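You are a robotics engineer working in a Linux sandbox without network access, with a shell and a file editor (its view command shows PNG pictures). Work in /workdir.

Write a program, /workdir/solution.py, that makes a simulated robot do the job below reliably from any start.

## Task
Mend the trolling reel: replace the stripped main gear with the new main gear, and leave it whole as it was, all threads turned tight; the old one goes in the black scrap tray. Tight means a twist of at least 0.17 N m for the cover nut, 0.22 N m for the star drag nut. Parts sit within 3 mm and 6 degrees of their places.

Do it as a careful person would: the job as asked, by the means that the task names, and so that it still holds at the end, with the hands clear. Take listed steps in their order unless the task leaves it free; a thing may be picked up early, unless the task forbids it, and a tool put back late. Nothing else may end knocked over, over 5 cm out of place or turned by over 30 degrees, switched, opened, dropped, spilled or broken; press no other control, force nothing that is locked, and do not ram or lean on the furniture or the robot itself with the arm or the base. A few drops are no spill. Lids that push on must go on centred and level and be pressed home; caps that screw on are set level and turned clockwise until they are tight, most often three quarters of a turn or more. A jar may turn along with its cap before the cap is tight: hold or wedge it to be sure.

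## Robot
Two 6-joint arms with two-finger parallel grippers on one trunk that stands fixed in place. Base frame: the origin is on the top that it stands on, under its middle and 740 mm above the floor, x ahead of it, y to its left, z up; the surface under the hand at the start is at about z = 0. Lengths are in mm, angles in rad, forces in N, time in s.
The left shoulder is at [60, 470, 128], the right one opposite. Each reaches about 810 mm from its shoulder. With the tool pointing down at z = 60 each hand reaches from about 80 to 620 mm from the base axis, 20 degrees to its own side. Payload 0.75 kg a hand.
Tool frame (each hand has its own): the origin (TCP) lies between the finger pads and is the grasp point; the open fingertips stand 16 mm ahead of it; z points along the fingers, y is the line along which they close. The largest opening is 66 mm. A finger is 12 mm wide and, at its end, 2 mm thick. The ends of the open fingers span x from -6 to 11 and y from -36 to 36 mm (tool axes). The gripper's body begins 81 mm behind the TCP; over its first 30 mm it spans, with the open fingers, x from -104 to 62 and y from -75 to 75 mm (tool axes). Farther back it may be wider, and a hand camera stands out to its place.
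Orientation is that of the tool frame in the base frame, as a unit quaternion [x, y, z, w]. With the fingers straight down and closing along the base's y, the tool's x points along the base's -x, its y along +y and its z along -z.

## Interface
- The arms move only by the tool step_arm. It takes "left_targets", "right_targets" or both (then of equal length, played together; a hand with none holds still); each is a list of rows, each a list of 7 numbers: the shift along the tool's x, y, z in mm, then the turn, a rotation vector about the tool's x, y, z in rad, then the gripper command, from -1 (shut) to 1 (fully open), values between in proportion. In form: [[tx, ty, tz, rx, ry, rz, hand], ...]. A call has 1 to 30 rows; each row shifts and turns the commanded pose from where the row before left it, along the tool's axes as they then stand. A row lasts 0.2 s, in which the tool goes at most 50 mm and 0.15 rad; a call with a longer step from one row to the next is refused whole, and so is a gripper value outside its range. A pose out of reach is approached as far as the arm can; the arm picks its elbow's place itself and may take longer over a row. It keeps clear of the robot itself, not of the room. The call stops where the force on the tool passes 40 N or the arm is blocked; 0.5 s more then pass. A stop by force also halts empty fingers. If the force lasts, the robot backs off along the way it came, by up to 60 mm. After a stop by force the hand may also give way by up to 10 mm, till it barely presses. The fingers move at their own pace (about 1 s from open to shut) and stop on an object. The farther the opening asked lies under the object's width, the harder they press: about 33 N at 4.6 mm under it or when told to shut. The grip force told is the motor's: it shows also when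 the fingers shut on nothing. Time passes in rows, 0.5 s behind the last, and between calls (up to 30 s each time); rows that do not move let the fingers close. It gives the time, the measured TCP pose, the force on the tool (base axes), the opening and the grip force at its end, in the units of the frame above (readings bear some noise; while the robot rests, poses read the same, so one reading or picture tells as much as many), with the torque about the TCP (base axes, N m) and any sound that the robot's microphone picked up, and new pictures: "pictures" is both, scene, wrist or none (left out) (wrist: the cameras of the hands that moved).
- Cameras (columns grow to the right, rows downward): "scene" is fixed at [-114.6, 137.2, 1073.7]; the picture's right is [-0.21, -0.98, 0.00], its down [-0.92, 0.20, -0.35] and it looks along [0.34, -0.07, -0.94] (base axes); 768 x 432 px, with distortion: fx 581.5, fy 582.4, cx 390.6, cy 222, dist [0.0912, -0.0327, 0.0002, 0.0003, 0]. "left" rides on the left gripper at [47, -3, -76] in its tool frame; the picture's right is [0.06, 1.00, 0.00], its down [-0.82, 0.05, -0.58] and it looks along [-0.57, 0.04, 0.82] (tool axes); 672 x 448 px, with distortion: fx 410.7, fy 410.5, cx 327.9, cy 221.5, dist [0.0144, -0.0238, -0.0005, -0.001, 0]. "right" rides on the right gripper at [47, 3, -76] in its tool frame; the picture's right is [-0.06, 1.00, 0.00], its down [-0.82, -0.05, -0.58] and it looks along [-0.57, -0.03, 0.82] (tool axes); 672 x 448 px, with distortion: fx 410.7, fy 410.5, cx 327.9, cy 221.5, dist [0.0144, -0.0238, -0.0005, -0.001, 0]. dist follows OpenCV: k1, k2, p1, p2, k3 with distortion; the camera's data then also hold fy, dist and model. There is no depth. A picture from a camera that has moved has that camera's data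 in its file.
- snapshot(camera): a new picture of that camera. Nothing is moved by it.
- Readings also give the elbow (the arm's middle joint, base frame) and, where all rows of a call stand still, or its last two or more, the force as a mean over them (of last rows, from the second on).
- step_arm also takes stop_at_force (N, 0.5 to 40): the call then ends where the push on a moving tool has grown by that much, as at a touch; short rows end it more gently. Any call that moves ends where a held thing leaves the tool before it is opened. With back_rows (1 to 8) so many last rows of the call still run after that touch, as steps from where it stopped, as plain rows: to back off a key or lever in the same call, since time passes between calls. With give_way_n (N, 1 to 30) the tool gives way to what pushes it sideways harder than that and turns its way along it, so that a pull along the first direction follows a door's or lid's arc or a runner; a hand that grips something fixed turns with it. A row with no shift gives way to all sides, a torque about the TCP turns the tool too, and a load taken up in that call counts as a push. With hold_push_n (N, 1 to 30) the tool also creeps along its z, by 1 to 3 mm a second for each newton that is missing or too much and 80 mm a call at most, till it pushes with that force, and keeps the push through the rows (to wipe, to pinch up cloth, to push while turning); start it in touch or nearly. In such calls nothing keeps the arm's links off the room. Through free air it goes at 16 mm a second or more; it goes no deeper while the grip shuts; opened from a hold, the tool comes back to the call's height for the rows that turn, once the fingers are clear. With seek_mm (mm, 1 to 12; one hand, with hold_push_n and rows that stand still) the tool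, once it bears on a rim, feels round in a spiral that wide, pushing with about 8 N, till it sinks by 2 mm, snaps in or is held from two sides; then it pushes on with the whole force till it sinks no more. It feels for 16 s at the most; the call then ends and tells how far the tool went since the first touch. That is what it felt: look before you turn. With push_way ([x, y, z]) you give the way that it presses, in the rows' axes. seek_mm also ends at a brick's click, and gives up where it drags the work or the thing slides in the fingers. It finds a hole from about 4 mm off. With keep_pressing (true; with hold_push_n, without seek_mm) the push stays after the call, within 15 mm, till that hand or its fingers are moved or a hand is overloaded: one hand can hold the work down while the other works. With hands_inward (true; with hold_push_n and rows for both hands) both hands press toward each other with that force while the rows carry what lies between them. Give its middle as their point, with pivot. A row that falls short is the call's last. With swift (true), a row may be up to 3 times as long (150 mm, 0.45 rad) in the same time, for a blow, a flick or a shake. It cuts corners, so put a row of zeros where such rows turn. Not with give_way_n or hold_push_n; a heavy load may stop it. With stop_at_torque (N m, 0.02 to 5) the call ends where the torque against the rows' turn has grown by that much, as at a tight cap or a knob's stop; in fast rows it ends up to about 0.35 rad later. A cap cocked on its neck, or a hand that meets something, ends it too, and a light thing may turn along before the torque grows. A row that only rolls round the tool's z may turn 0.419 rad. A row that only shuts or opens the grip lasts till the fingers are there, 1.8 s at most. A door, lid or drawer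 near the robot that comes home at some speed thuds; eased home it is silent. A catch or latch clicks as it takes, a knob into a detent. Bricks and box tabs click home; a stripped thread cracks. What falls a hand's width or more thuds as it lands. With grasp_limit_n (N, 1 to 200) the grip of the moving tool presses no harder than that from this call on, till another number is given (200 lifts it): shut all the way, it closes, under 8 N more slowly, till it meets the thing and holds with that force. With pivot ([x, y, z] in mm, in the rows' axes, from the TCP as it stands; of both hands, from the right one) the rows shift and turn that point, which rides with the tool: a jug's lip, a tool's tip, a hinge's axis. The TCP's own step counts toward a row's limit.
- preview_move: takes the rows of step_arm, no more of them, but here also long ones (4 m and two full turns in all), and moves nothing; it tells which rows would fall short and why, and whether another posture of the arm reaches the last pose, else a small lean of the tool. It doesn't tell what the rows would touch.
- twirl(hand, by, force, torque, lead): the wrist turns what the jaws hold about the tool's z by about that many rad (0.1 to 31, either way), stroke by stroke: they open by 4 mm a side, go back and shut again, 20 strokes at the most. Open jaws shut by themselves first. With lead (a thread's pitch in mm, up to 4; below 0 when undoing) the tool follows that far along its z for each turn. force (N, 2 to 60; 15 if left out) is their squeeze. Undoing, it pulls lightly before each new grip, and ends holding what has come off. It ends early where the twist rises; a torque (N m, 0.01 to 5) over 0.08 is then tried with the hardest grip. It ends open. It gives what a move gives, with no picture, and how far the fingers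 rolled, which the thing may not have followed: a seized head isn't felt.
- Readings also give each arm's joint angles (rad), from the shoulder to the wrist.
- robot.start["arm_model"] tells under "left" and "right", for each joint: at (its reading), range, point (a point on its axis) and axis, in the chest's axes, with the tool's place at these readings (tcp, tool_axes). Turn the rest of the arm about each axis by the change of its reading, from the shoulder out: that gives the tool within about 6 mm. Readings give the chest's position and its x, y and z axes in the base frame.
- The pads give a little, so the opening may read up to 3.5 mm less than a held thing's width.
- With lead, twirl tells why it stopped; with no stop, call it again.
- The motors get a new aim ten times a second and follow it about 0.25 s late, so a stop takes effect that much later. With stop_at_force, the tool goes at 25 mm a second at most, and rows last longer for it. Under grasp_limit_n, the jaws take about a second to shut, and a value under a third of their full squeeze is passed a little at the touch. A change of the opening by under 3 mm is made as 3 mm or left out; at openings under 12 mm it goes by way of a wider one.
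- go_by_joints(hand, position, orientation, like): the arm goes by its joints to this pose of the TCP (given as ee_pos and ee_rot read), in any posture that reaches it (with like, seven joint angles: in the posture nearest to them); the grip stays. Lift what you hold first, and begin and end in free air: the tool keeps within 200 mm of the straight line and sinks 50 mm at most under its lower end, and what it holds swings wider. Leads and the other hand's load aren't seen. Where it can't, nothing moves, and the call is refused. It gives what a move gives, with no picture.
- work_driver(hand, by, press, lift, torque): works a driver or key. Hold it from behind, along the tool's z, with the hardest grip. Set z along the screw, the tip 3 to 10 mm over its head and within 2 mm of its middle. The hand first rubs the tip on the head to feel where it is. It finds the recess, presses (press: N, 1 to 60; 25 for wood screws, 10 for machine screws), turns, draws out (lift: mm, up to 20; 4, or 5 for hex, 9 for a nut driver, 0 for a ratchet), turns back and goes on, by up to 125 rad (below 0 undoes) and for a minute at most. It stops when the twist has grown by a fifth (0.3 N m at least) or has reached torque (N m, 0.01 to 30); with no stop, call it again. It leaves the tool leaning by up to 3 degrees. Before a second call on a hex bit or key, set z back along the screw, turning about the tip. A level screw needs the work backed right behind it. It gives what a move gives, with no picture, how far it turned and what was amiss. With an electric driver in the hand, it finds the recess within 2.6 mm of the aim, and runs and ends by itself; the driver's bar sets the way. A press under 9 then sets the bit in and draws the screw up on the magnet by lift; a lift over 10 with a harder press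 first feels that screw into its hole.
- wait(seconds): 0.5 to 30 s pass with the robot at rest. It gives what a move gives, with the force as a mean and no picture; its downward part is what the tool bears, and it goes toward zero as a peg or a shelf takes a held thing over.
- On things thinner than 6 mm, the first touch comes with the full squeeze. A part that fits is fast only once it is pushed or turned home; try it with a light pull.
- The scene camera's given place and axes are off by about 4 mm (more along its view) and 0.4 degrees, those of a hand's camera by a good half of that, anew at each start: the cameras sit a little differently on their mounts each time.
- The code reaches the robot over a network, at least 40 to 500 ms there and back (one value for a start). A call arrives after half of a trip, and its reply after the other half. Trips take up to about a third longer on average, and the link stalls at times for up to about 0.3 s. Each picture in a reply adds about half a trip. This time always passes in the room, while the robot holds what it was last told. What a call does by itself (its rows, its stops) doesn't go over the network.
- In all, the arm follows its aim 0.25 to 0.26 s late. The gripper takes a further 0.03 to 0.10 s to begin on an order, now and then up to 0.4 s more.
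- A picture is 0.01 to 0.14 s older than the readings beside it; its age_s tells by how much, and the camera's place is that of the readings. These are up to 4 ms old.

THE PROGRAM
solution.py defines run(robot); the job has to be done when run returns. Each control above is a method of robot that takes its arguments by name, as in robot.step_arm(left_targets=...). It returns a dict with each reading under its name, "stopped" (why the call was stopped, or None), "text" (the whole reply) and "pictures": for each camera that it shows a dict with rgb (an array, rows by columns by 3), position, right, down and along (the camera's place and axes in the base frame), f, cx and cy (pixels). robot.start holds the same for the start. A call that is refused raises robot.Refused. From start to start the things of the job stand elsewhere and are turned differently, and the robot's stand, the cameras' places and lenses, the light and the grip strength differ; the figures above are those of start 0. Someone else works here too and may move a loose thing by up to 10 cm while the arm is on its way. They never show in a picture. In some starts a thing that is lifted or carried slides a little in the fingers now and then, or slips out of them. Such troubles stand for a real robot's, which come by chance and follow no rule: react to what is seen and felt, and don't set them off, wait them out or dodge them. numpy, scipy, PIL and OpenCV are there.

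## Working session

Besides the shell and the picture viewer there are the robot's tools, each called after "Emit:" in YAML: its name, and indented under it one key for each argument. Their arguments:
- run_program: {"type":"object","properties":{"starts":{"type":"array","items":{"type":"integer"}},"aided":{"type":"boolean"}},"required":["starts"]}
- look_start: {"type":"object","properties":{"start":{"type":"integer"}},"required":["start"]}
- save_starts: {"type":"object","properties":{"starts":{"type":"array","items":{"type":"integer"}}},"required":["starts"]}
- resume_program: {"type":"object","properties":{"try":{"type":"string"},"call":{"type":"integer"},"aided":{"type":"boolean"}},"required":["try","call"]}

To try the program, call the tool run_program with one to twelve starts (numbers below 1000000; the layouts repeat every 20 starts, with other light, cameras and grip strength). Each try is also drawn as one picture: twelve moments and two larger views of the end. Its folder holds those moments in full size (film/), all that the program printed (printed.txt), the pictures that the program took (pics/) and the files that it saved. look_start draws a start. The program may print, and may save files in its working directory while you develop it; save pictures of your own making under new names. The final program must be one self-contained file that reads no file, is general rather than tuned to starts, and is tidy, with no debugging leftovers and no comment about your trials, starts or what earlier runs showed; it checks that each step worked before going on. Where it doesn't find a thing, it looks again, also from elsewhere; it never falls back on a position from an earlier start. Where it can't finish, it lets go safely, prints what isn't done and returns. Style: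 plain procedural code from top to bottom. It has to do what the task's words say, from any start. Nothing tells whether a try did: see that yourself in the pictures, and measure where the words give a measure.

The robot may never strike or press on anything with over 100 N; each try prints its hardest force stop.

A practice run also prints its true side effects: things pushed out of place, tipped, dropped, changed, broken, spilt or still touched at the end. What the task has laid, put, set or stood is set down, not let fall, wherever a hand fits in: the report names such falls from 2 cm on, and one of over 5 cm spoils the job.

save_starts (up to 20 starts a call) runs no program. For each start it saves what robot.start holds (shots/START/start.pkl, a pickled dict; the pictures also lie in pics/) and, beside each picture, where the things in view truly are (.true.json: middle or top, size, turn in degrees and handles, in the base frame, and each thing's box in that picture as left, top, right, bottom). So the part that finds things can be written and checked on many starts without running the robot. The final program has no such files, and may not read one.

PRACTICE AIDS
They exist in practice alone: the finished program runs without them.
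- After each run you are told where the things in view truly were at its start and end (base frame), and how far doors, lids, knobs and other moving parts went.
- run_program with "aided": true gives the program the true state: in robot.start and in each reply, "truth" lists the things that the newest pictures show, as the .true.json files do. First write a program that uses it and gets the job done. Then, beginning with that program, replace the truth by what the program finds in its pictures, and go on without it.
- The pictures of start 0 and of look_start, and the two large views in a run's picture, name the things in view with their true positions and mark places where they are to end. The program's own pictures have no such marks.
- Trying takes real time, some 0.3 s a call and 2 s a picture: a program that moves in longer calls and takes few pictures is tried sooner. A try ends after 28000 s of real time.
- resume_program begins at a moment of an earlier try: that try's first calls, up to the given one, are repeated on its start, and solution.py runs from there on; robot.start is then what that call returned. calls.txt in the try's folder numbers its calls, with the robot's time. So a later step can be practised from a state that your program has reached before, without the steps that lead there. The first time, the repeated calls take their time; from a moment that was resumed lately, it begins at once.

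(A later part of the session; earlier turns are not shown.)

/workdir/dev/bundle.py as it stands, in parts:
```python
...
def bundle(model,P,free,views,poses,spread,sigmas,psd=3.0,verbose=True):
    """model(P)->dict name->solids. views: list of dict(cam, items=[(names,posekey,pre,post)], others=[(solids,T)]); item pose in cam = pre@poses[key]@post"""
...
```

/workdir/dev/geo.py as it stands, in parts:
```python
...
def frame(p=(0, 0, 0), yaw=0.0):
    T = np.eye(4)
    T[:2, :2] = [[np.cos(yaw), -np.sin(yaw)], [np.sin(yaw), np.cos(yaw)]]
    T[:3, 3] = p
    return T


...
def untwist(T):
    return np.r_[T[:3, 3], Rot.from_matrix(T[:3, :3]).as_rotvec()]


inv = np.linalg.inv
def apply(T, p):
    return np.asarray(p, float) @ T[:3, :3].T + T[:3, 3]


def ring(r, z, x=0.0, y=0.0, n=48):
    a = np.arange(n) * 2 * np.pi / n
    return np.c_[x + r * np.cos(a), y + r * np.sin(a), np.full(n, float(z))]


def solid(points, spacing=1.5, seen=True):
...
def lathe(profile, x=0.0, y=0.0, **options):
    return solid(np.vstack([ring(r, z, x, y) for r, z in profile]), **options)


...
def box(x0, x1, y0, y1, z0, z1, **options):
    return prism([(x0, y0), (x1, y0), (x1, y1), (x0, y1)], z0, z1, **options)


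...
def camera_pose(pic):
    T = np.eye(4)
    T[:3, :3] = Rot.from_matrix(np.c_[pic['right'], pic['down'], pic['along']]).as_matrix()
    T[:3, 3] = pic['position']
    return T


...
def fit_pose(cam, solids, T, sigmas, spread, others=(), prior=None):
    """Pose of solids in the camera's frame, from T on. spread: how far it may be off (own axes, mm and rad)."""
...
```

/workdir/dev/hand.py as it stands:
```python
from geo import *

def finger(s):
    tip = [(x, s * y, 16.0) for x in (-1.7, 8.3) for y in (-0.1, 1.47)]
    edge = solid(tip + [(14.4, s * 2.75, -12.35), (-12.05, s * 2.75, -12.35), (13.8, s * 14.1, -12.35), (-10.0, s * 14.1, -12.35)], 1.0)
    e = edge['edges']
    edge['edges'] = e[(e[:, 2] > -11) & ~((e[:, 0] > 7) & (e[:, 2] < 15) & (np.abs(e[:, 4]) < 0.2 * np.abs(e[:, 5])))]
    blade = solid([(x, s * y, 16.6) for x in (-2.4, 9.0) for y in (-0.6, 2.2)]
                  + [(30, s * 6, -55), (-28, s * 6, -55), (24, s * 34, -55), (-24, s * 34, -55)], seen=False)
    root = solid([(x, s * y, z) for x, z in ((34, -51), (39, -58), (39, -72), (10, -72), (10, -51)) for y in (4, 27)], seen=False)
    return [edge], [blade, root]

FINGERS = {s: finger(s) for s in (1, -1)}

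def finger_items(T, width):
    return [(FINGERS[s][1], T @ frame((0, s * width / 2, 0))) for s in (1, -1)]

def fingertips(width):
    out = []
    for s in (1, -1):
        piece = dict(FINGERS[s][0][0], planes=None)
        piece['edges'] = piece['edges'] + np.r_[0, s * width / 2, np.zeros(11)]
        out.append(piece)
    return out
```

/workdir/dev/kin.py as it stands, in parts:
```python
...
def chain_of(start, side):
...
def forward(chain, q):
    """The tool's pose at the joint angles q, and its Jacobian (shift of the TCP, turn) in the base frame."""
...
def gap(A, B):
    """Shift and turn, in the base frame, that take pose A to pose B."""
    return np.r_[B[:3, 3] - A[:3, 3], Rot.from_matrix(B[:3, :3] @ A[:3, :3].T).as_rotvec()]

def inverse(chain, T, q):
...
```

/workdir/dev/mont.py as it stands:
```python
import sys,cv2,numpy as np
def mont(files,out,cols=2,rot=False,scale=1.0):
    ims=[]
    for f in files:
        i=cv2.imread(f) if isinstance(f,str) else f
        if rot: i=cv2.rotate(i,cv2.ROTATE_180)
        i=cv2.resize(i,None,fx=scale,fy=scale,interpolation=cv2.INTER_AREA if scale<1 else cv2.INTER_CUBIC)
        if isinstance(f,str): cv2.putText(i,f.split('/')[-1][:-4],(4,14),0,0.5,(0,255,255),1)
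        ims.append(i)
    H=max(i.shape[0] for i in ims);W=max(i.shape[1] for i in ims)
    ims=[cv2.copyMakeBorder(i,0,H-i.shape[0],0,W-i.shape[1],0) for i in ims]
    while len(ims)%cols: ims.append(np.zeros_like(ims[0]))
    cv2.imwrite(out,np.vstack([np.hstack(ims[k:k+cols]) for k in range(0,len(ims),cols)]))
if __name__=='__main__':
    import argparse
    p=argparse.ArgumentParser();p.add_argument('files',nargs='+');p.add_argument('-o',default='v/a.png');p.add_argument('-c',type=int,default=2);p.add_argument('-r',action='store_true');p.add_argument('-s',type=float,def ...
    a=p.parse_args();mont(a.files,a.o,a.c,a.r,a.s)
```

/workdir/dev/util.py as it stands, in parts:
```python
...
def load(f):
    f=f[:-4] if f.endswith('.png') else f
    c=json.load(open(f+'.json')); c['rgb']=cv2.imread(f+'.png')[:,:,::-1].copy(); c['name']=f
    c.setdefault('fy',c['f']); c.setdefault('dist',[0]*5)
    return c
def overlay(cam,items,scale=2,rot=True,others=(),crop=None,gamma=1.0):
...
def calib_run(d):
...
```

View /workdir/v/a.png

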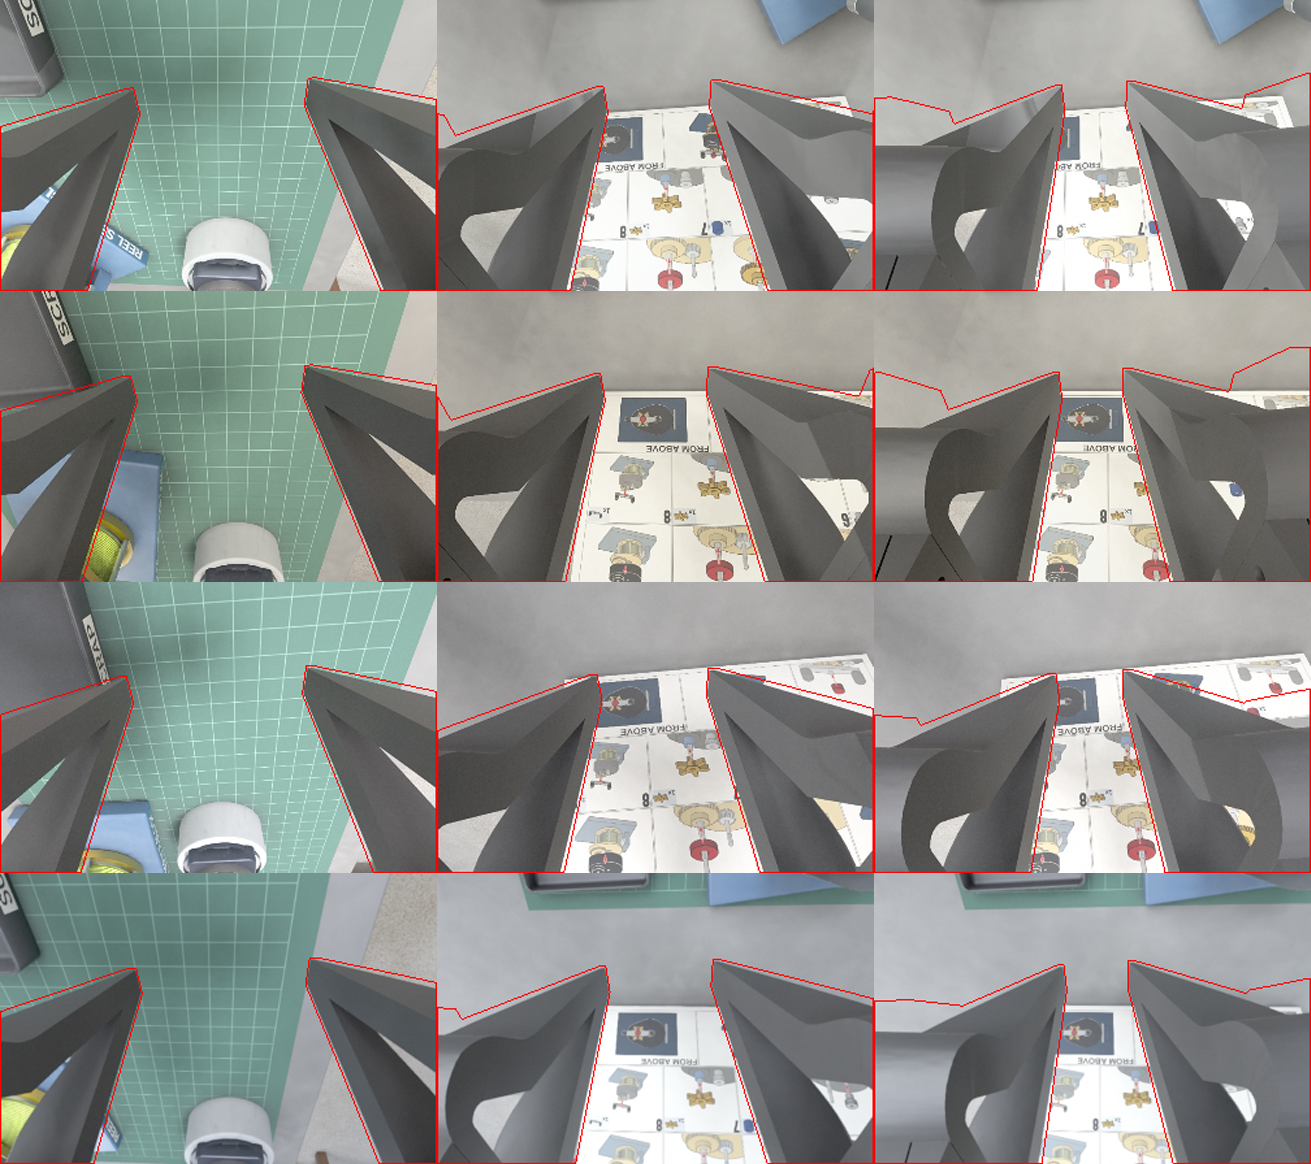

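```bash
cd /workdir/dev; sed -i 's/((34, -51), (39, -58), (39, -72), (10, -72), (10, -51))/((31, -52), (36, -59), (36, -72), (10, -72), (10, -52))/' hand.py; cat > m1.py <<'EOF'
from geo import *
def egg(r1,r2,z): return np.vstack([ring(r1,z,-10,n=64),ring(r2,z,30,n=64)])
def turned(pts,a): return apply(frame(yaw=a),pts)
def model(P):
    M={}
    c=P['bc']
    M['block']=[solid([(sx*(100-a),sy*(75-a),z) for sx in(1,-1) for sy in (1,-1) for a,z in((0,0),(0,P['bh']-c),(c*.3,P['bh']-c*.3),(c,P['bh']))],spacing=3)]
    M['bracket']=[box(P['kx0'],P['kx1'],-P['ky'],P['ky'],P['bh'],P['kz'],spacing=3)]
    M['frame']=[solid(np.vstack([egg(P['r1'],P['r2'],P['pz']),egg(P['r1'],P['r2'],92)]),spacing=2), lathe([(P['lr'],P['bh']),(P['lr'],P['lz'])],-10), lathe([(P['sr'],P['lz']),(P['sr'],P['pz'])],-10,seen=False)]
    M['cover']=[solid(np.vstack([egg(P['r1'],P['r2'],92),egg(P['r1'],P['r2'],P['cz'])]),spacing=2), lathe([(P['br'],P['cz']),(P['br'],P['bz'])],30)]
    M['sleeve']=[lathe([(9,142),(9,158)],30)]
    M['nut']=[lathe([(P['nr0'],130),(P['nr0'],P['nz'])],-10),lathe([(12,P['nz']),(12,155)],-10)]
    M['cap']=[lathe([(P['cr'],180),(P['cr'],P['cz1']),(P['cr2'],P['cz2']),(2,198)],30)]
    knob=[(P['k0'],180),(P['k1'],P['kz1']),(P['k1'],P['kz2']),(P['k2'],P['kz3'])]
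    M['crank']=[lathe(knob,30+s*P['kx']) for s in(1,-1)]+[solid(np.vstack([ring(r,z,30+x) for z in(P['az0'],P['az1']) for r,x in((P['ar'],0),(P['ae'],P['ax']),(P['ae'],-P['ax']))]))]
    arm=[(x,s*y,z) for x,y in((0,P['s0']),(P['s1x'],P['s1']),(P['s2x'],P['s2'])) for s in(1,-1) for z in (P['sz0'],P['sz1'])]
    M['star']=[solid(turned(arm,k*np.pi/3)+(30,0,0)) for k in range(6)]
    return M
P=dict(bc=1.5,bh=20,kx0=-90,kx1=-70,ky=25,kz=80,r1=52,r2=36,pz=86,lr=52,lz=26,sr=42,cz=130,br=19,bz=142,nr0=7,nz=143,cr=9.5,cz1=195,cr2=7.5,cz2=197,k0=7,k1=9,kz1=184,kz2=201,k2=6.5,kz3=205,kx=47,az0=170,az1=180,ar=11,ae=8,ax=47,s0=5.5,s1x=26.5,s1=3,s2x=28,s2=1.8,sz0=158,sz1=169)
EOF
cat > t6.py <<'EOF'
from bundle import *
from hand import *
from mont import mont
from m1 import *
HE=pickle.load(open('handeye.pkl','rb'))
views=[];poses={}
M=model(P); names=[n for n in M if n!='bracket']; S=sum((M[n] for n in names),[])
for st in (0,5,9,14):
    log,cs=calib_run(f'../runs/004_start{st}')
    t=[t for t in log[0]['truth'] if t['name']=='trolling reel'][0]; R=frame((*t['centre'][:2],0),np.radians(t['yaw']))
    for i,c in enumerate(cs):
        if i>22 and i not in (48,49,50): continue
        X,Xi=HE[st,c['side']]; oth=finger_items(Xi,c['w'])
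        T0=Xi@X@inv(camera_pose(c))@R
        T,sc,H=fit_pose(c,S,T0,[14,14,12,10,10,8,8,6,6,4,4,3,3,2,2],[8,8,8,.05,.05,.05],oth)
        print(st,i,round(sc,2),untwist(inv(T0)@T)*[1,1,1,57,57,57])
        poses[st,i]=T; views.append(dict(cam=c,items=[(names,(st,i),np.eye(4),np.eye(4))],others=oth,score=sc))
pickle.dump(poses,open('poses0.pkl','wb'))
mont([overlay(v['cam'],[(M[n],poses[v['items'][0][1]]) for n in M],1,True,v['others']) for v in [views[i] for i in (3,8,15,18,24,25)]],'../v/a.png',2)
EOF
time python3 t6.py | awk 'NR%2==0'
```

```text
0 1 0.77 [-7.65 -4.5   1.67 -1.18  1.94 -1.  ]
0 3 0.77 [-7.24 -3.69  2.8  -0.68  1.73 -0.87]
0 5 0.78 [-7.1  -3.45  2.79 -0.78  1.71 -0.94]
0 7 0.77 [-7.56 -5.5   0.9  -1.58  2.05 -1.21]
0 9 0.79 [-6.71 -4.79 -0.45 -1.1   2.25 -0.69]
0 11 0.78 [-7.76 -5.94  0.48 -1.88  2.05 -1.27]
0 13 0.79 [-5.62 -0.08  4.45 -0.55  2.14 -1.4 ]
0 15 0.78 [ 0.46  7.25  7.48 -0.1   2.55 -2.65]
0 17 0.8 [-4.05 -4.45 -2.92 -1.01  1.98 -1.  ]
0 19 0.8 [-4.92 -5.14 -2.9  -0.96  1.95 -0.93]
0 21 0.78 [-8.04  4.07  8.78 -0.26  2.45 -1.54]
0 48 0.77 [-11.2    2.95  -9.02  -0.69   2.49   0.85]
0 50 0.77 [-11.69   3.85  -7.37  -0.35   2.35   0.8 ]
5 1 0.78 [-11.2   -7.86   2.49  -0.53   1.21  -1.42]
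5 3 0.77 [-13.78  -6.42   1.97   0.13   1.8   -1.29]
5 5 0.76 [-12.75  -6.4    2.16  -0.04   1.5   -1.39]
5 7 0.79 [-11.27  -8.92   2.18  -0.89   1.43  -1.7 ]
5 9 0.74 [-11.69 -11.71   0.26  -1.71   1.77  -2.38]
5 11 0.8 [-10.97  -8.58   2.33  -0.67   1.25  -1.45]
5 13 0.8 [-12.11  -4.67   6.16  -0.33   1.83  -1.49]
5 15 0.79 [-9.84  2.2   8.57 -0.39  1.94 -2.17]
5 17 0.8 [-9.29 -9.97  3.26 -1.06  1.49 -1.72]
5 19 0.8 [ -9.84 -10.35   3.59  -1.08   1.53  -1.66]
5 21 0.78 [-14.31  -0.64   5.72  -0.1    1.77  -1.57]
5 48 0.78 [ -5.7  -16.31  -4.87  -1.9    0.35  -2.04]
5 50 0.79 [-10.53  -7.38  -2.1   -1.04   0.63  -1.99]
9 1 0.79 [ 8.67 12.24 -4.58  1.6  -1.81 -0.86]
9 3 0.77 [ 7.21 11.81 -5.23  2.15 -1.45 -0.67]
9 5 0.74 [ 7.38 11.35 -4.83  1.82 -1.55 -1.03]
9 7 0.78 [ 8.23 11.72 -4.04  1.33 -1.54 -1.12]
9 9 0.73 [ 9.24 11.29 -4.89  1.44 -1.36 -1.33]
9 11 0.78 [ 8.48 11.98 -4.46  1.56 -1.68 -0.86]
9 13 0.77 [ 6.08 10.75 -5.94  1.54 -1.33 -0.56]
9 15 0.78 [ 2.62 -0.72 -6.91  0.28 -0.63  0.5 ]
9 17 0.79 [ 5.68 17.51 -1.92  2.08 -0.88 -0.79]
9 19 0.79 [ 6.17 17.97 -1.55  2.11 -0.85 -1.01]
9 21 0.79 [ 6.93  5.88 -8.75  0.61 -1.52 -0.31]
9 48 0.61 [ 21.11  -6.5  -11.56   1.88   1.95  -1.52]
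9 50 0.77 [14.15 -8.5   3.17  0.43 -1.94 -2.81]
14 1 0.76 [-5.68 -4.86  1.37 -1.19  0.97 -1.49]
14 3 0.74 [-8.13 -3.94  1.56 -0.78  1.41 -1.44]
14 5 0.73 [-7.55 -3.97  1.73 -0.94  1.3  -1.66]
14 7 0.76 [-5.77 -6.51  0.57 -1.82  1.15 -2.11]
14 9 0.72 [-4.81 -7.01 -2.15 -1.9   1.35 -1.92]
14 11 0.76 [-5.74 -5.34  0.98 -1.39  1.11 -1.79]
14 13 0.76 [-6.94  0.58  4.16 -0.89  1.62 -2.02]
14 15 0.74 [-5.54  7.45  8.2  -1.39  2.63 -2.9 ]
14 17 0.77 [-2.04 -3.53 -1.48 -1.35  1.26 -2.09]
14 19 0.78 [-2.96 -4.06 -1.68 -1.37  1.34 -1.91]
14 21 0.78 [-11.3    3.34   7.52  -0.86   1.97  -1.77]
14 48 0.76 [ -8.49 -13.68  -6.03  -0.39   0.53  -3.12]
14 50 0.77 [-9.14 -2.77 -3.71  0.09  1.03 -2.92]
real	0m18.852s
user	0m19.603s
sys	0m0.785s
```

View /workdir/v/a.png

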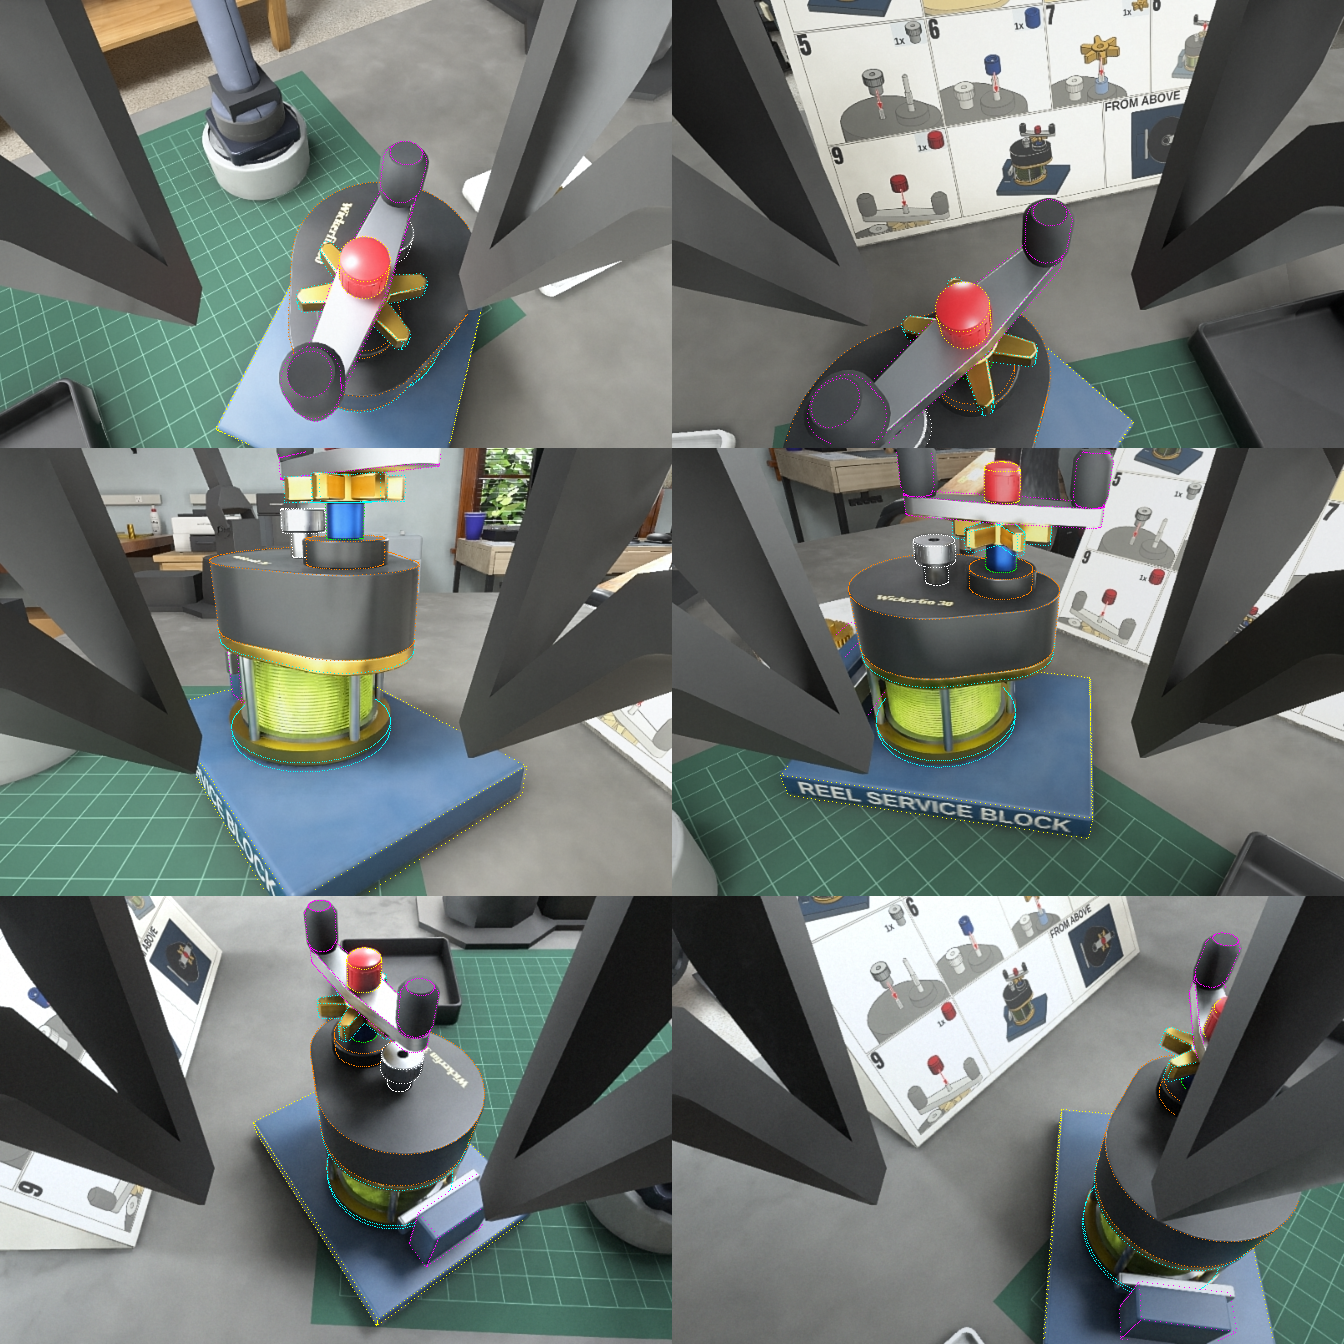

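```bash
cd /workdir/dev; cat > t7.py <<'EOF'
from bundle import *
from hand import *
from mont import mont
from m1 import *
HE=pickle.load(open('handeye.pkl','rb')); poses=pickle.load(open('poses0.pkl','rb'))
views=[]
P.update(lr=50,lz=28,kz=78,kx0=-88)
names=list(model(P))
for st in (0,5,9,14):
    log,cs=calib_run(f'../runs/004_start{st}')
    for i,c in enumerate(cs):
        if (st,i) not in poses or (st,i)==(9,48): continue
        X,Xi=HE[st,c['side']]
        views.append(dict(cam=c,items=[(names,(st,i),np.eye(4),np.eye(4))],others=finger_items(Xi,c['w'])))
P=bundle(model,P,[k for k in P if k not in('sr',)],views,poses,[8,8,8,.05,.05,.05],[4,3,2,2,1.5,1.5,1,1,1],psd=2)
pickle.dump((P,poses),open('poses1.pkl','wb'))
M=model(P)
mont([overlay(v['cam'],[(M[n],poses[v['items'][0][1]]) for n in M],3,True,v['others'],crop=(190,130,490,448),gamma=.7) for v in [views[i] for i in (15,18,3,24)]],'../v/a.png',2)
EOF
time python3 t7.py
```

```text
4 score 0.835 min 0.80 rms 1.55
3 score 0.823 min 0.79 rms 1.12
2 score 0.801 min 0.76 rms 0.83
2 score 0.809 min 0.77 rms 0.74
1.5 score 0.792 min 0.74 rms 0.64
1.5 score 0.787 min 0.74 rms 0.67
1 score 0.751 min 0.68 rms 0.58
1 score 0.752 min 0.70 rms 0.57
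1 score 0.752 min 0.70 rms 0.57
bc=-0.02(0.01), bh=19.19(0.03), kx0=-87.84(0.04), kx1=-68.94(0.07), ky=25.68(0.04), kz=70.79(0.09), r1=52.10(0.01), r2=36.13(0.01), pz=84.53(0.03), lr=51.65(0.02), lz=32.08(0.05), cz=129.57(0.02), br=20.82(0.01), bz=141.57(0.03), nr0=7.51(0.04), nz=144.67(0.06), cr=9.47(0.01), cz1=194.07(0.36), cr2=9.14(0.01), cz2=196.31(0.03), k0=8.68(0.02), k1=9.96(0.01), kz1=184.59(0.10), kz2=201.65(0.04), k2=7.02(0.01), kz3=205.73(0.03), kx=46.24(0.01), az0=170.67(0.03), az1=179.35(0.02), ar=11.14(0.01), ae=7.02(0.02), ax=47.98(0.04), s0=5.63(0.04), s1x=26.01(0.02), s1=3.31(0.01), s2x=27.86(0.03), s2=-0.33(0.12), sz0=159.61(0.03), sz1=168.94(0.02)
real	1m37.882s
user	1m36.573s
sys	0m0.685s
```

View /workdir/v/a.png

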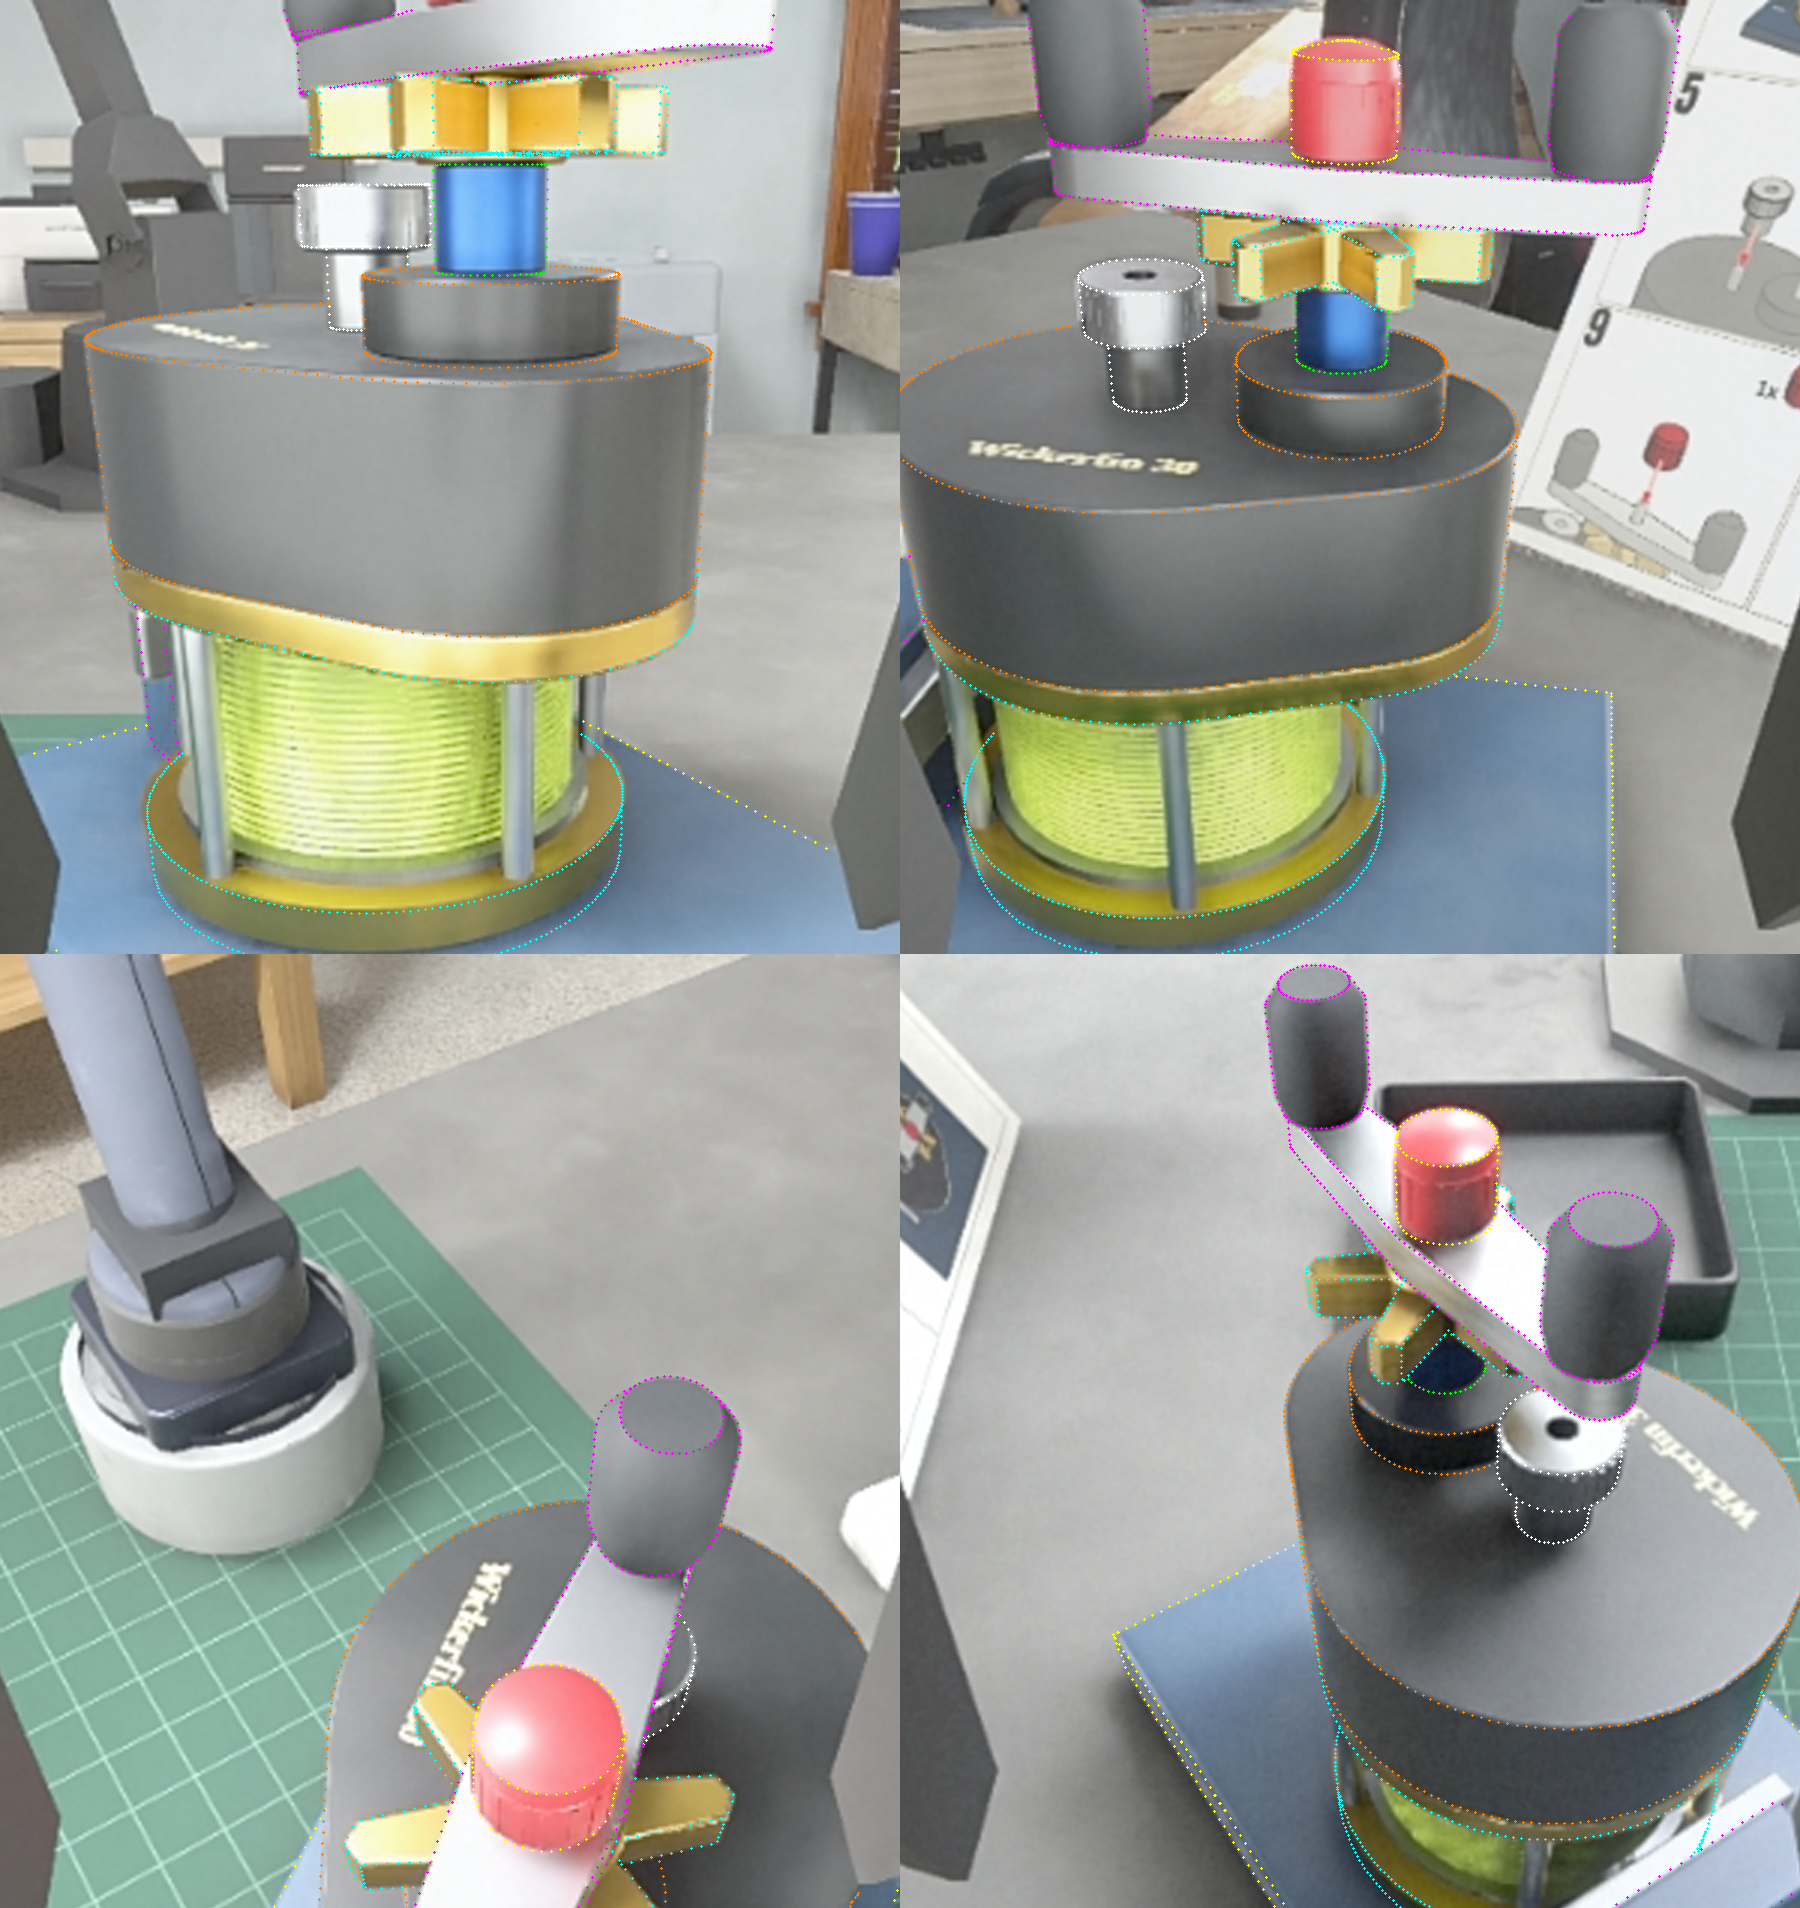

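```bash
cd /workdir/dev; sed -i "s/^P.update(lr=50.*/P,poses=pickle.load(open('poses1.pkl','rb')); P.update(bh=24,bc=3,s2=1.7,kz=76,ky=25,kx0=-88,kx1=-70)/; s/open('poses1.pkl','wb')/open('poses2.pkl','wb')/; s/\[4,3,2,2,1.5,1.5,1,1,1\]/[3,2,2,1.5,1.5,1,1]/; s/crop=(190,130,490,448),gamma=.7/crop=(150,0,550,250),gamma=.7/; s/\],3,True/],2,True/" t7.py; time python3 t7.py
cat > t8.py <<'EOF'
from bundle import *
from kin import *
from scipy.optimize import least_squares
HE=pickle.load(open('handeye.pkl','rb')); P,poses=pickle.load(open('poses2.pkl','rb'))
for st in (0,5,9,14):
    log,cs=calib_run(f'../runs/004_start{st}')
    t=[t for t in log[0]['truth'] if t['name']=='trolling reel'][0]; R0=np.r_[t['centre'][:2],np.radians(t['yaw'])]
    ch=chain_of(log[0],'right'); X,Xi=HE[st,'right']
    idx=[i for i in range(23)]
    read=[camera_pose(cs[i])@inv(X) for i in idx]
    qs=[inverse(ch,T,cs[i]['q']) for i,T in zip(idx,read)]
    obs=[inv(poses[st,i])@Xi for i in idx]
    R=frame((*R0[:2],0),R0[2])
    print('start',st)
    for i in idx:
        T=R@obs[i]; _,J=forward(ch,qs[i]); dq=np.linalg.solve(J,gap(read[i],T))
        if st in(0,9): print(i,'q',qs[i],'err',gap(read[i],T)*[1,1,1,57.3,57.3,57.3],'dq',np.degrees(dq))
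EOF
python3 t8.py
```

```text
3 score 0.825 min 0.79 rms 1.08
2 score 0.803 min 0.77 rms 0.77
2 score 0.808 min 0.77 rms 0.73
1.5 score 0.789 min 0.74 rms 0.66
1.5 score 0.790 min 0.75 rms 0.65
1 score 0.751 min 0.67 rms 0.60
1 score 0.750 min 0.67 rms 0.59
bc=0.76(0.04), bh=21.11(0.03), kx0=-87.98(0.04), kx1=-68.98(0.07), ky=25.70(0.04), kz=71.07(0.09), r1=52.22(0.01), r2=36.21(0.01), pz=84.55(0.03), lr=51.45(0.02), lz=31.74(0.05), cz=129.87(0.02), br=20.91(0.01), bz=141.87(0.03), nr0=7.60(0.04), nz=144.89(0.06), cr=9.48(0.01), cz1=194.44(0.37), cr2=9.18(0.01), cz2=196.49(0.03), k0=8.61(0.02), k1=9.99(0.01), kz1=184.74(0.09), kz2=201.86(0.04), k2=7.06(0.01), kz3=205.94(0.03), kx=46.46(0.02), az0=170.90(0.03), az1=179.58(0.02), ar=11.19(0.01), ae=7.05(0.02), ax=48.21(0.04), s0=5.62(0.04), s1x=26.11(0.02), s1=3.30(0.01), s2x=27.96(0.04), s2=0.06(0.10), sz0=159.80(0.03), sz1=169.20(0.02)
start 0
0 q [ 1.08  0.1   1.21 -0.    1.84 -0.13] err [-0.72 -0.25  1.93 -1.27 -2.04  0.56] dq [ 1.34  0.11 -0.52 -2.47  0.58  0.15]
1 q [ 1.17  0.26  1.15 -0.    1.74 -0.05] err [-0.04  0.44  0.68 -0.92 -2.11  1.01] dq [ 1.1   0.12 -0.31 -2.34  0.2  -0.28]
2 q [ 1.15  0.28  1.12 -0.01  1.74 -0.77] err [ 0.85  0.6   0.37 -0.92 -1.82  0.94] dq [ 0.87  0.28 -0.48 -2.07  0.28 -0.43]
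3 q [ 1.13  0.34  1.04 -0.01  1.77 -1.48] err [ 1.23  1.23  0.29 -1.13 -1.6   0.83] dq [ 0.78  0.7  -1.13 -1.97  0.76 -0.44]
4 q [ 1.13  0.4   0.95 -0.    1.8  -2.18] err [ 1.66  2.07  0.68 -1.43 -1.39  0.76] dq [ 0.73  1.38 -2.32 -1.92  1.64 -0.47]
5 q [ 1.13  0.33  1.08 -0.    1.75 -1.14] err [ 0.97  0.74  0.53 -1.14 -1.76  0.89] dq [ 0.86  0.51 -0.87 -2.12  0.65 -0.38]
6 q [ 1.17  0.29  1.14 -0.01  1.74 -0.06] err [-0.01  0.38  0.53 -0.88 -2.1   1.03] dq [ 1.06  0.08 -0.21 -2.31  0.11 -0.3 ]
7 q [ 1.2   0.29  1.12 -0.01  1.74  0.67] err [-0.63  1.03  0.61 -1.07 -2.29  0.91] dq [ 1.28  0.32 -0.57 -2.55  0.42 -0.04]
8 q [ 1.21  0.32  1.06 -0.    1.76  1.38] err [-0.89  2.07  0.85 -1.36 -2.12  0.83] dq [ 1.3   0.87 -1.48 -2.51  1.13 -0.  ]
9 q [ 1.21  0.38  0.97 -0.    1.79  2.07] err [-1.14  2.52  0.84 -1.36 -2.18  0.78] dq [ 1.33  1.02 -1.76 -2.58  1.24 -0.02]
10 q [ 1.21  0.35  1.04 -0.01  1.77  1.4 ] err [-1.15  2.12  0.57 -1.3  -2.19  0.87] dq [ 1.33  0.8  -1.32 -2.54  0.98  0.02]
11 q [ 1.19  0.3   1.12 -0.    1.74  0.32] err [-0.46  0.57  0.57 -0.93 -2.26  0.91] dq [ 1.2   0.11 -0.27 -2.47  0.17 -0.09]
12 q [ 1.09  0.07  1.43 -0.01  1.66 -0.48] err [ 0.39 -0.38  1.13 -1.12 -1.99  1.  ] dq [ 1.13  0.03 -0.25 -2.29  0.29 -0.04]
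13 q [ 1.06  0.01  1.66 -0.01  1.48 -0.5 ] err [ 0.97 -0.32  0.67 -1.29 -1.88  1.4 ] dq [ 1.11  0.16 -0.32 -2.28  0.37 -0.06]
14 q [ 0.96 -0.13  1.97  0.16  1.1  -0.67] err [ 0.12 -1.32 -0.58 -1.49 -1.95  1.82] dq [ 1.14  0.01 -0.15 -2.58  0.24  0.07]
15 q [ 0.83 -0.2   2.3   0.65  0.69 -1.18] err [-1.22 -1.29 -2.63 -1.36 -2.07  2.98] dq [ 0.61  0.2  -0.21 -2.23  0.2  -1.39]
16 q [ 1.01 -0.1   1.62 -0.01  1.62 -0.21] err [ 0.68 -1.45  1.75 -1.35 -1.87  1.16] dq [ 1.16 -0.05 -0.27 -2.31  0.48 -0.12]
17 q [ 1.4  -0.13  1.66 -0.01  1.62  0.61] err [-1.84  2.11  2.11 -0.94 -2.27  0.61] dq [ 1.9   0.69 -1.13 -2.39  0.97  1.18]
18 q [ 1.54 -0.28  2.11 -0.27  1.08  0.85] err [-3.03  2.9   2.75 -0.98 -2.41  0.99] dq [ 2.23  0.87 -1.08 -2.82  1.56  1.65]
19 q [ 1.4  -0.14  1.6  -0.01  1.68  0.62] err [-1.17  2.14  2.2  -0.92 -2.18  0.66] dq [ 1.74  0.76 -1.21 -2.32  1.01  0.8 ]
20 q [ 0.87  0.13  1.27 -0.    1.74 -1.22] err [ 0.86 -0.83  1.44 -1.56 -1.52  0.89] dq [ 0.92  0.19 -0.52 -2.19  0.54 -0.35]
21 q [ 0.78  0.11  1.56  0.17  1.45 -1.32] err [ 0.84 -1.69  0.11 -1.74 -1.62  1.48] dq [ 0.91  0.08 -0.38 -2.39  0.44 -0.28]
22 q [ 1.05 -0.01  1.44 -0.    1.73 -0.52] err [ 0.5  -0.91  1.48 -1.17 -1.86  0.9 ] dq [ 1.11 -0.01 -0.27 -2.22  0.36 -0.12]
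start 5
start 9
0 q [ 1.33  0.13  1.16 -0.01  1.85  0.11] err [-4.28 -0.41  4.31  1.7   1.44  1.07] dq [-0.33 -1.04  0.53  1.87 -0.8  -0.88]
1 q [ 1.38  0.34  1.03 -0.01  1.78  0.16] err [-4.15  0.47  4.28  1.65  1.54  1.04] dq [-0.27 -1.02  0.71  1.85 -1.03 -0.94]
2 q [ 1.36  0.36  1.01 -0.01  1.78 -0.57] err [-3.01  0.39  4.29  1.55  1.71  1.  ] dq [-0.5  -0.86  0.47  2.04 -0.78 -1.08]
3 q [ 1.34  0.4   0.94 -0.01  1.8  -1.29] err [-1.86  1.08  4.38  1.4   1.81  1.07] dq [-0.64 -0.44 -0.17  2.14 -0.34 -1.22]
4 q [ 1.34  0.47  0.83 -0.01  1.84 -1.98] err [-1.72  2.01  4.48  1.18  1.73  1.25] dq [-0.57  0.05 -0.98  2.04  0.17 -1.27]
5 q [ 1.34  0.39  0.98 -0.01  1.79 -0.93] err [-2.26  0.82  4.29  1.49  1.82  1.04] dq [-0.61 -0.64  0.15  2.13 -0.55 -1.22]
6 q [ 1.38  0.36  1.02 -0.01  1.77  0.16] err [-4.13  0.34  4.13  1.67  1.55  1.01] dq [-0.28 -1.1   0.87  1.85 -1.13 -0.94]
7 q [ 1.4   0.37  0.99 -0.01  1.79  0.88] err [-5.02  0.89  4.12  1.57  1.27  1.15] dq [-0.02 -0.96  0.69  1.54 -1.06 -0.84]
8 q [ 1.42  0.43  0.9  -0.01  1.81  1.59] err [-5.06  1.91  4.1   1.34  1.25  1.07] dq [ 0.03 -0.52  0.02  1.49 -0.65 -0.67]
9 q [ 1.41  0.5   0.77 -0.01  1.87  2.28] err [-3.91  2.86  4.42  1.22  1.48  1.06] dq [-0.17  0.05 -0.98  1.74 -0.04 -0.72]
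10 q [ 1.42  0.46  0.89 -0.01  1.82  1.6 ] err [-4.89  2.04  4.5   1.37  1.26  1.07] dq [ 0.02 -0.49 -0.11  1.48 -0.57 -0.71]
11 q [ 1.4   0.38  1.01 -0.01  1.78  0.53] err [-4.6   0.89  4.39  1.63  1.46  1.01] dq [-0.15 -0.97  0.62  1.73 -1.02 -0.83]
12 q [ 1.33  0.11  1.38 -0.01  1.66 -0.24] err [-3.91  0.23  3.85  1.58  1.57  0.82] dq [-0.4  -0.91  0.43  1.89 -0.7  -1.07]
13 q [ 1.32  0.04  1.63 -0.01  1.48 -0.25] err [-4.08  0.18  3.44  1.53  1.52  0.51] dq [-0.38 -0.95  0.5   1.85 -0.66 -1.08]
14 q [ 1.27 -0.12  1.97  0.07  1.05 -0.33] err [-3.38 -0.61  4.18  1.47  1.08  0.18] dq [-0.38 -1.11  0.61  1.82 -0.51 -1.14]
15 q [ 1.19 -0.22  2.32  0.44  0.52 -0.72] err [ 0.18 -1.71  3.93  1.48  0.23 -0.35] dq [-0.54 -1.16  0.9   2.2  -0.69 -1.89]
16 q [ 1.3  -0.08  1.59 -0.01  1.62  0.08] err [-4.81  0.02  3.88  1.58  1.47  0.8 ] dq [-0.31 -0.95  0.32  1.85 -0.5  -0.99]
17 q [ 1.65 -0.01  1.53 -0.01  1.63  0.86] err [-7.5  -0.87  4.2   1.14  1.78  0.8 ] dq [ 0.27 -0.87  0.21  1.69 -0.63 -0.43]
18 q [ 1.81 -0.1   1.94 -0.33  1.15  1.14] err [-7.01 -2.34  2.09  0.37  1.57  0.82] dq [ 0.4  -0.87  0.33  1.57 -0.44 -0.75]
19 q [ 1.66 -0.01  1.46 -0.01  1.7   0.87] err [-6.87 -1.09  4.28  1.13  1.82  0.92] dq [ 0.16 -0.87  0.19  1.73 -0.62 -0.54]
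20 q [ 1.11  0.09  1.31 -0.01  1.73 -0.98] err [-1.36  0.27  3.78  1.7   1.3   1.16] dq [-0.8  -0.63  0.08  1.95 -0.41 -1.64]
21 q [ 1.03  0.04  1.63  0.14  1.39 -1.08] err [-1.21  0.67  3.97  1.81  0.94  0.5 ] dq [-0.73 -0.71  0.34  1.86 -0.49 -1.51]
22 q [ 1.32  0.01  1.4  -0.01  1.74 -0.26] err [-3.94 -0.27  3.9   1.58  1.53  1.02] dq [-0.45 -0.92  0.34  1.9  -0.59 -1.14]
start 14
real	1m17.881s
user	1m16.718s
sys	0m0.606s
```

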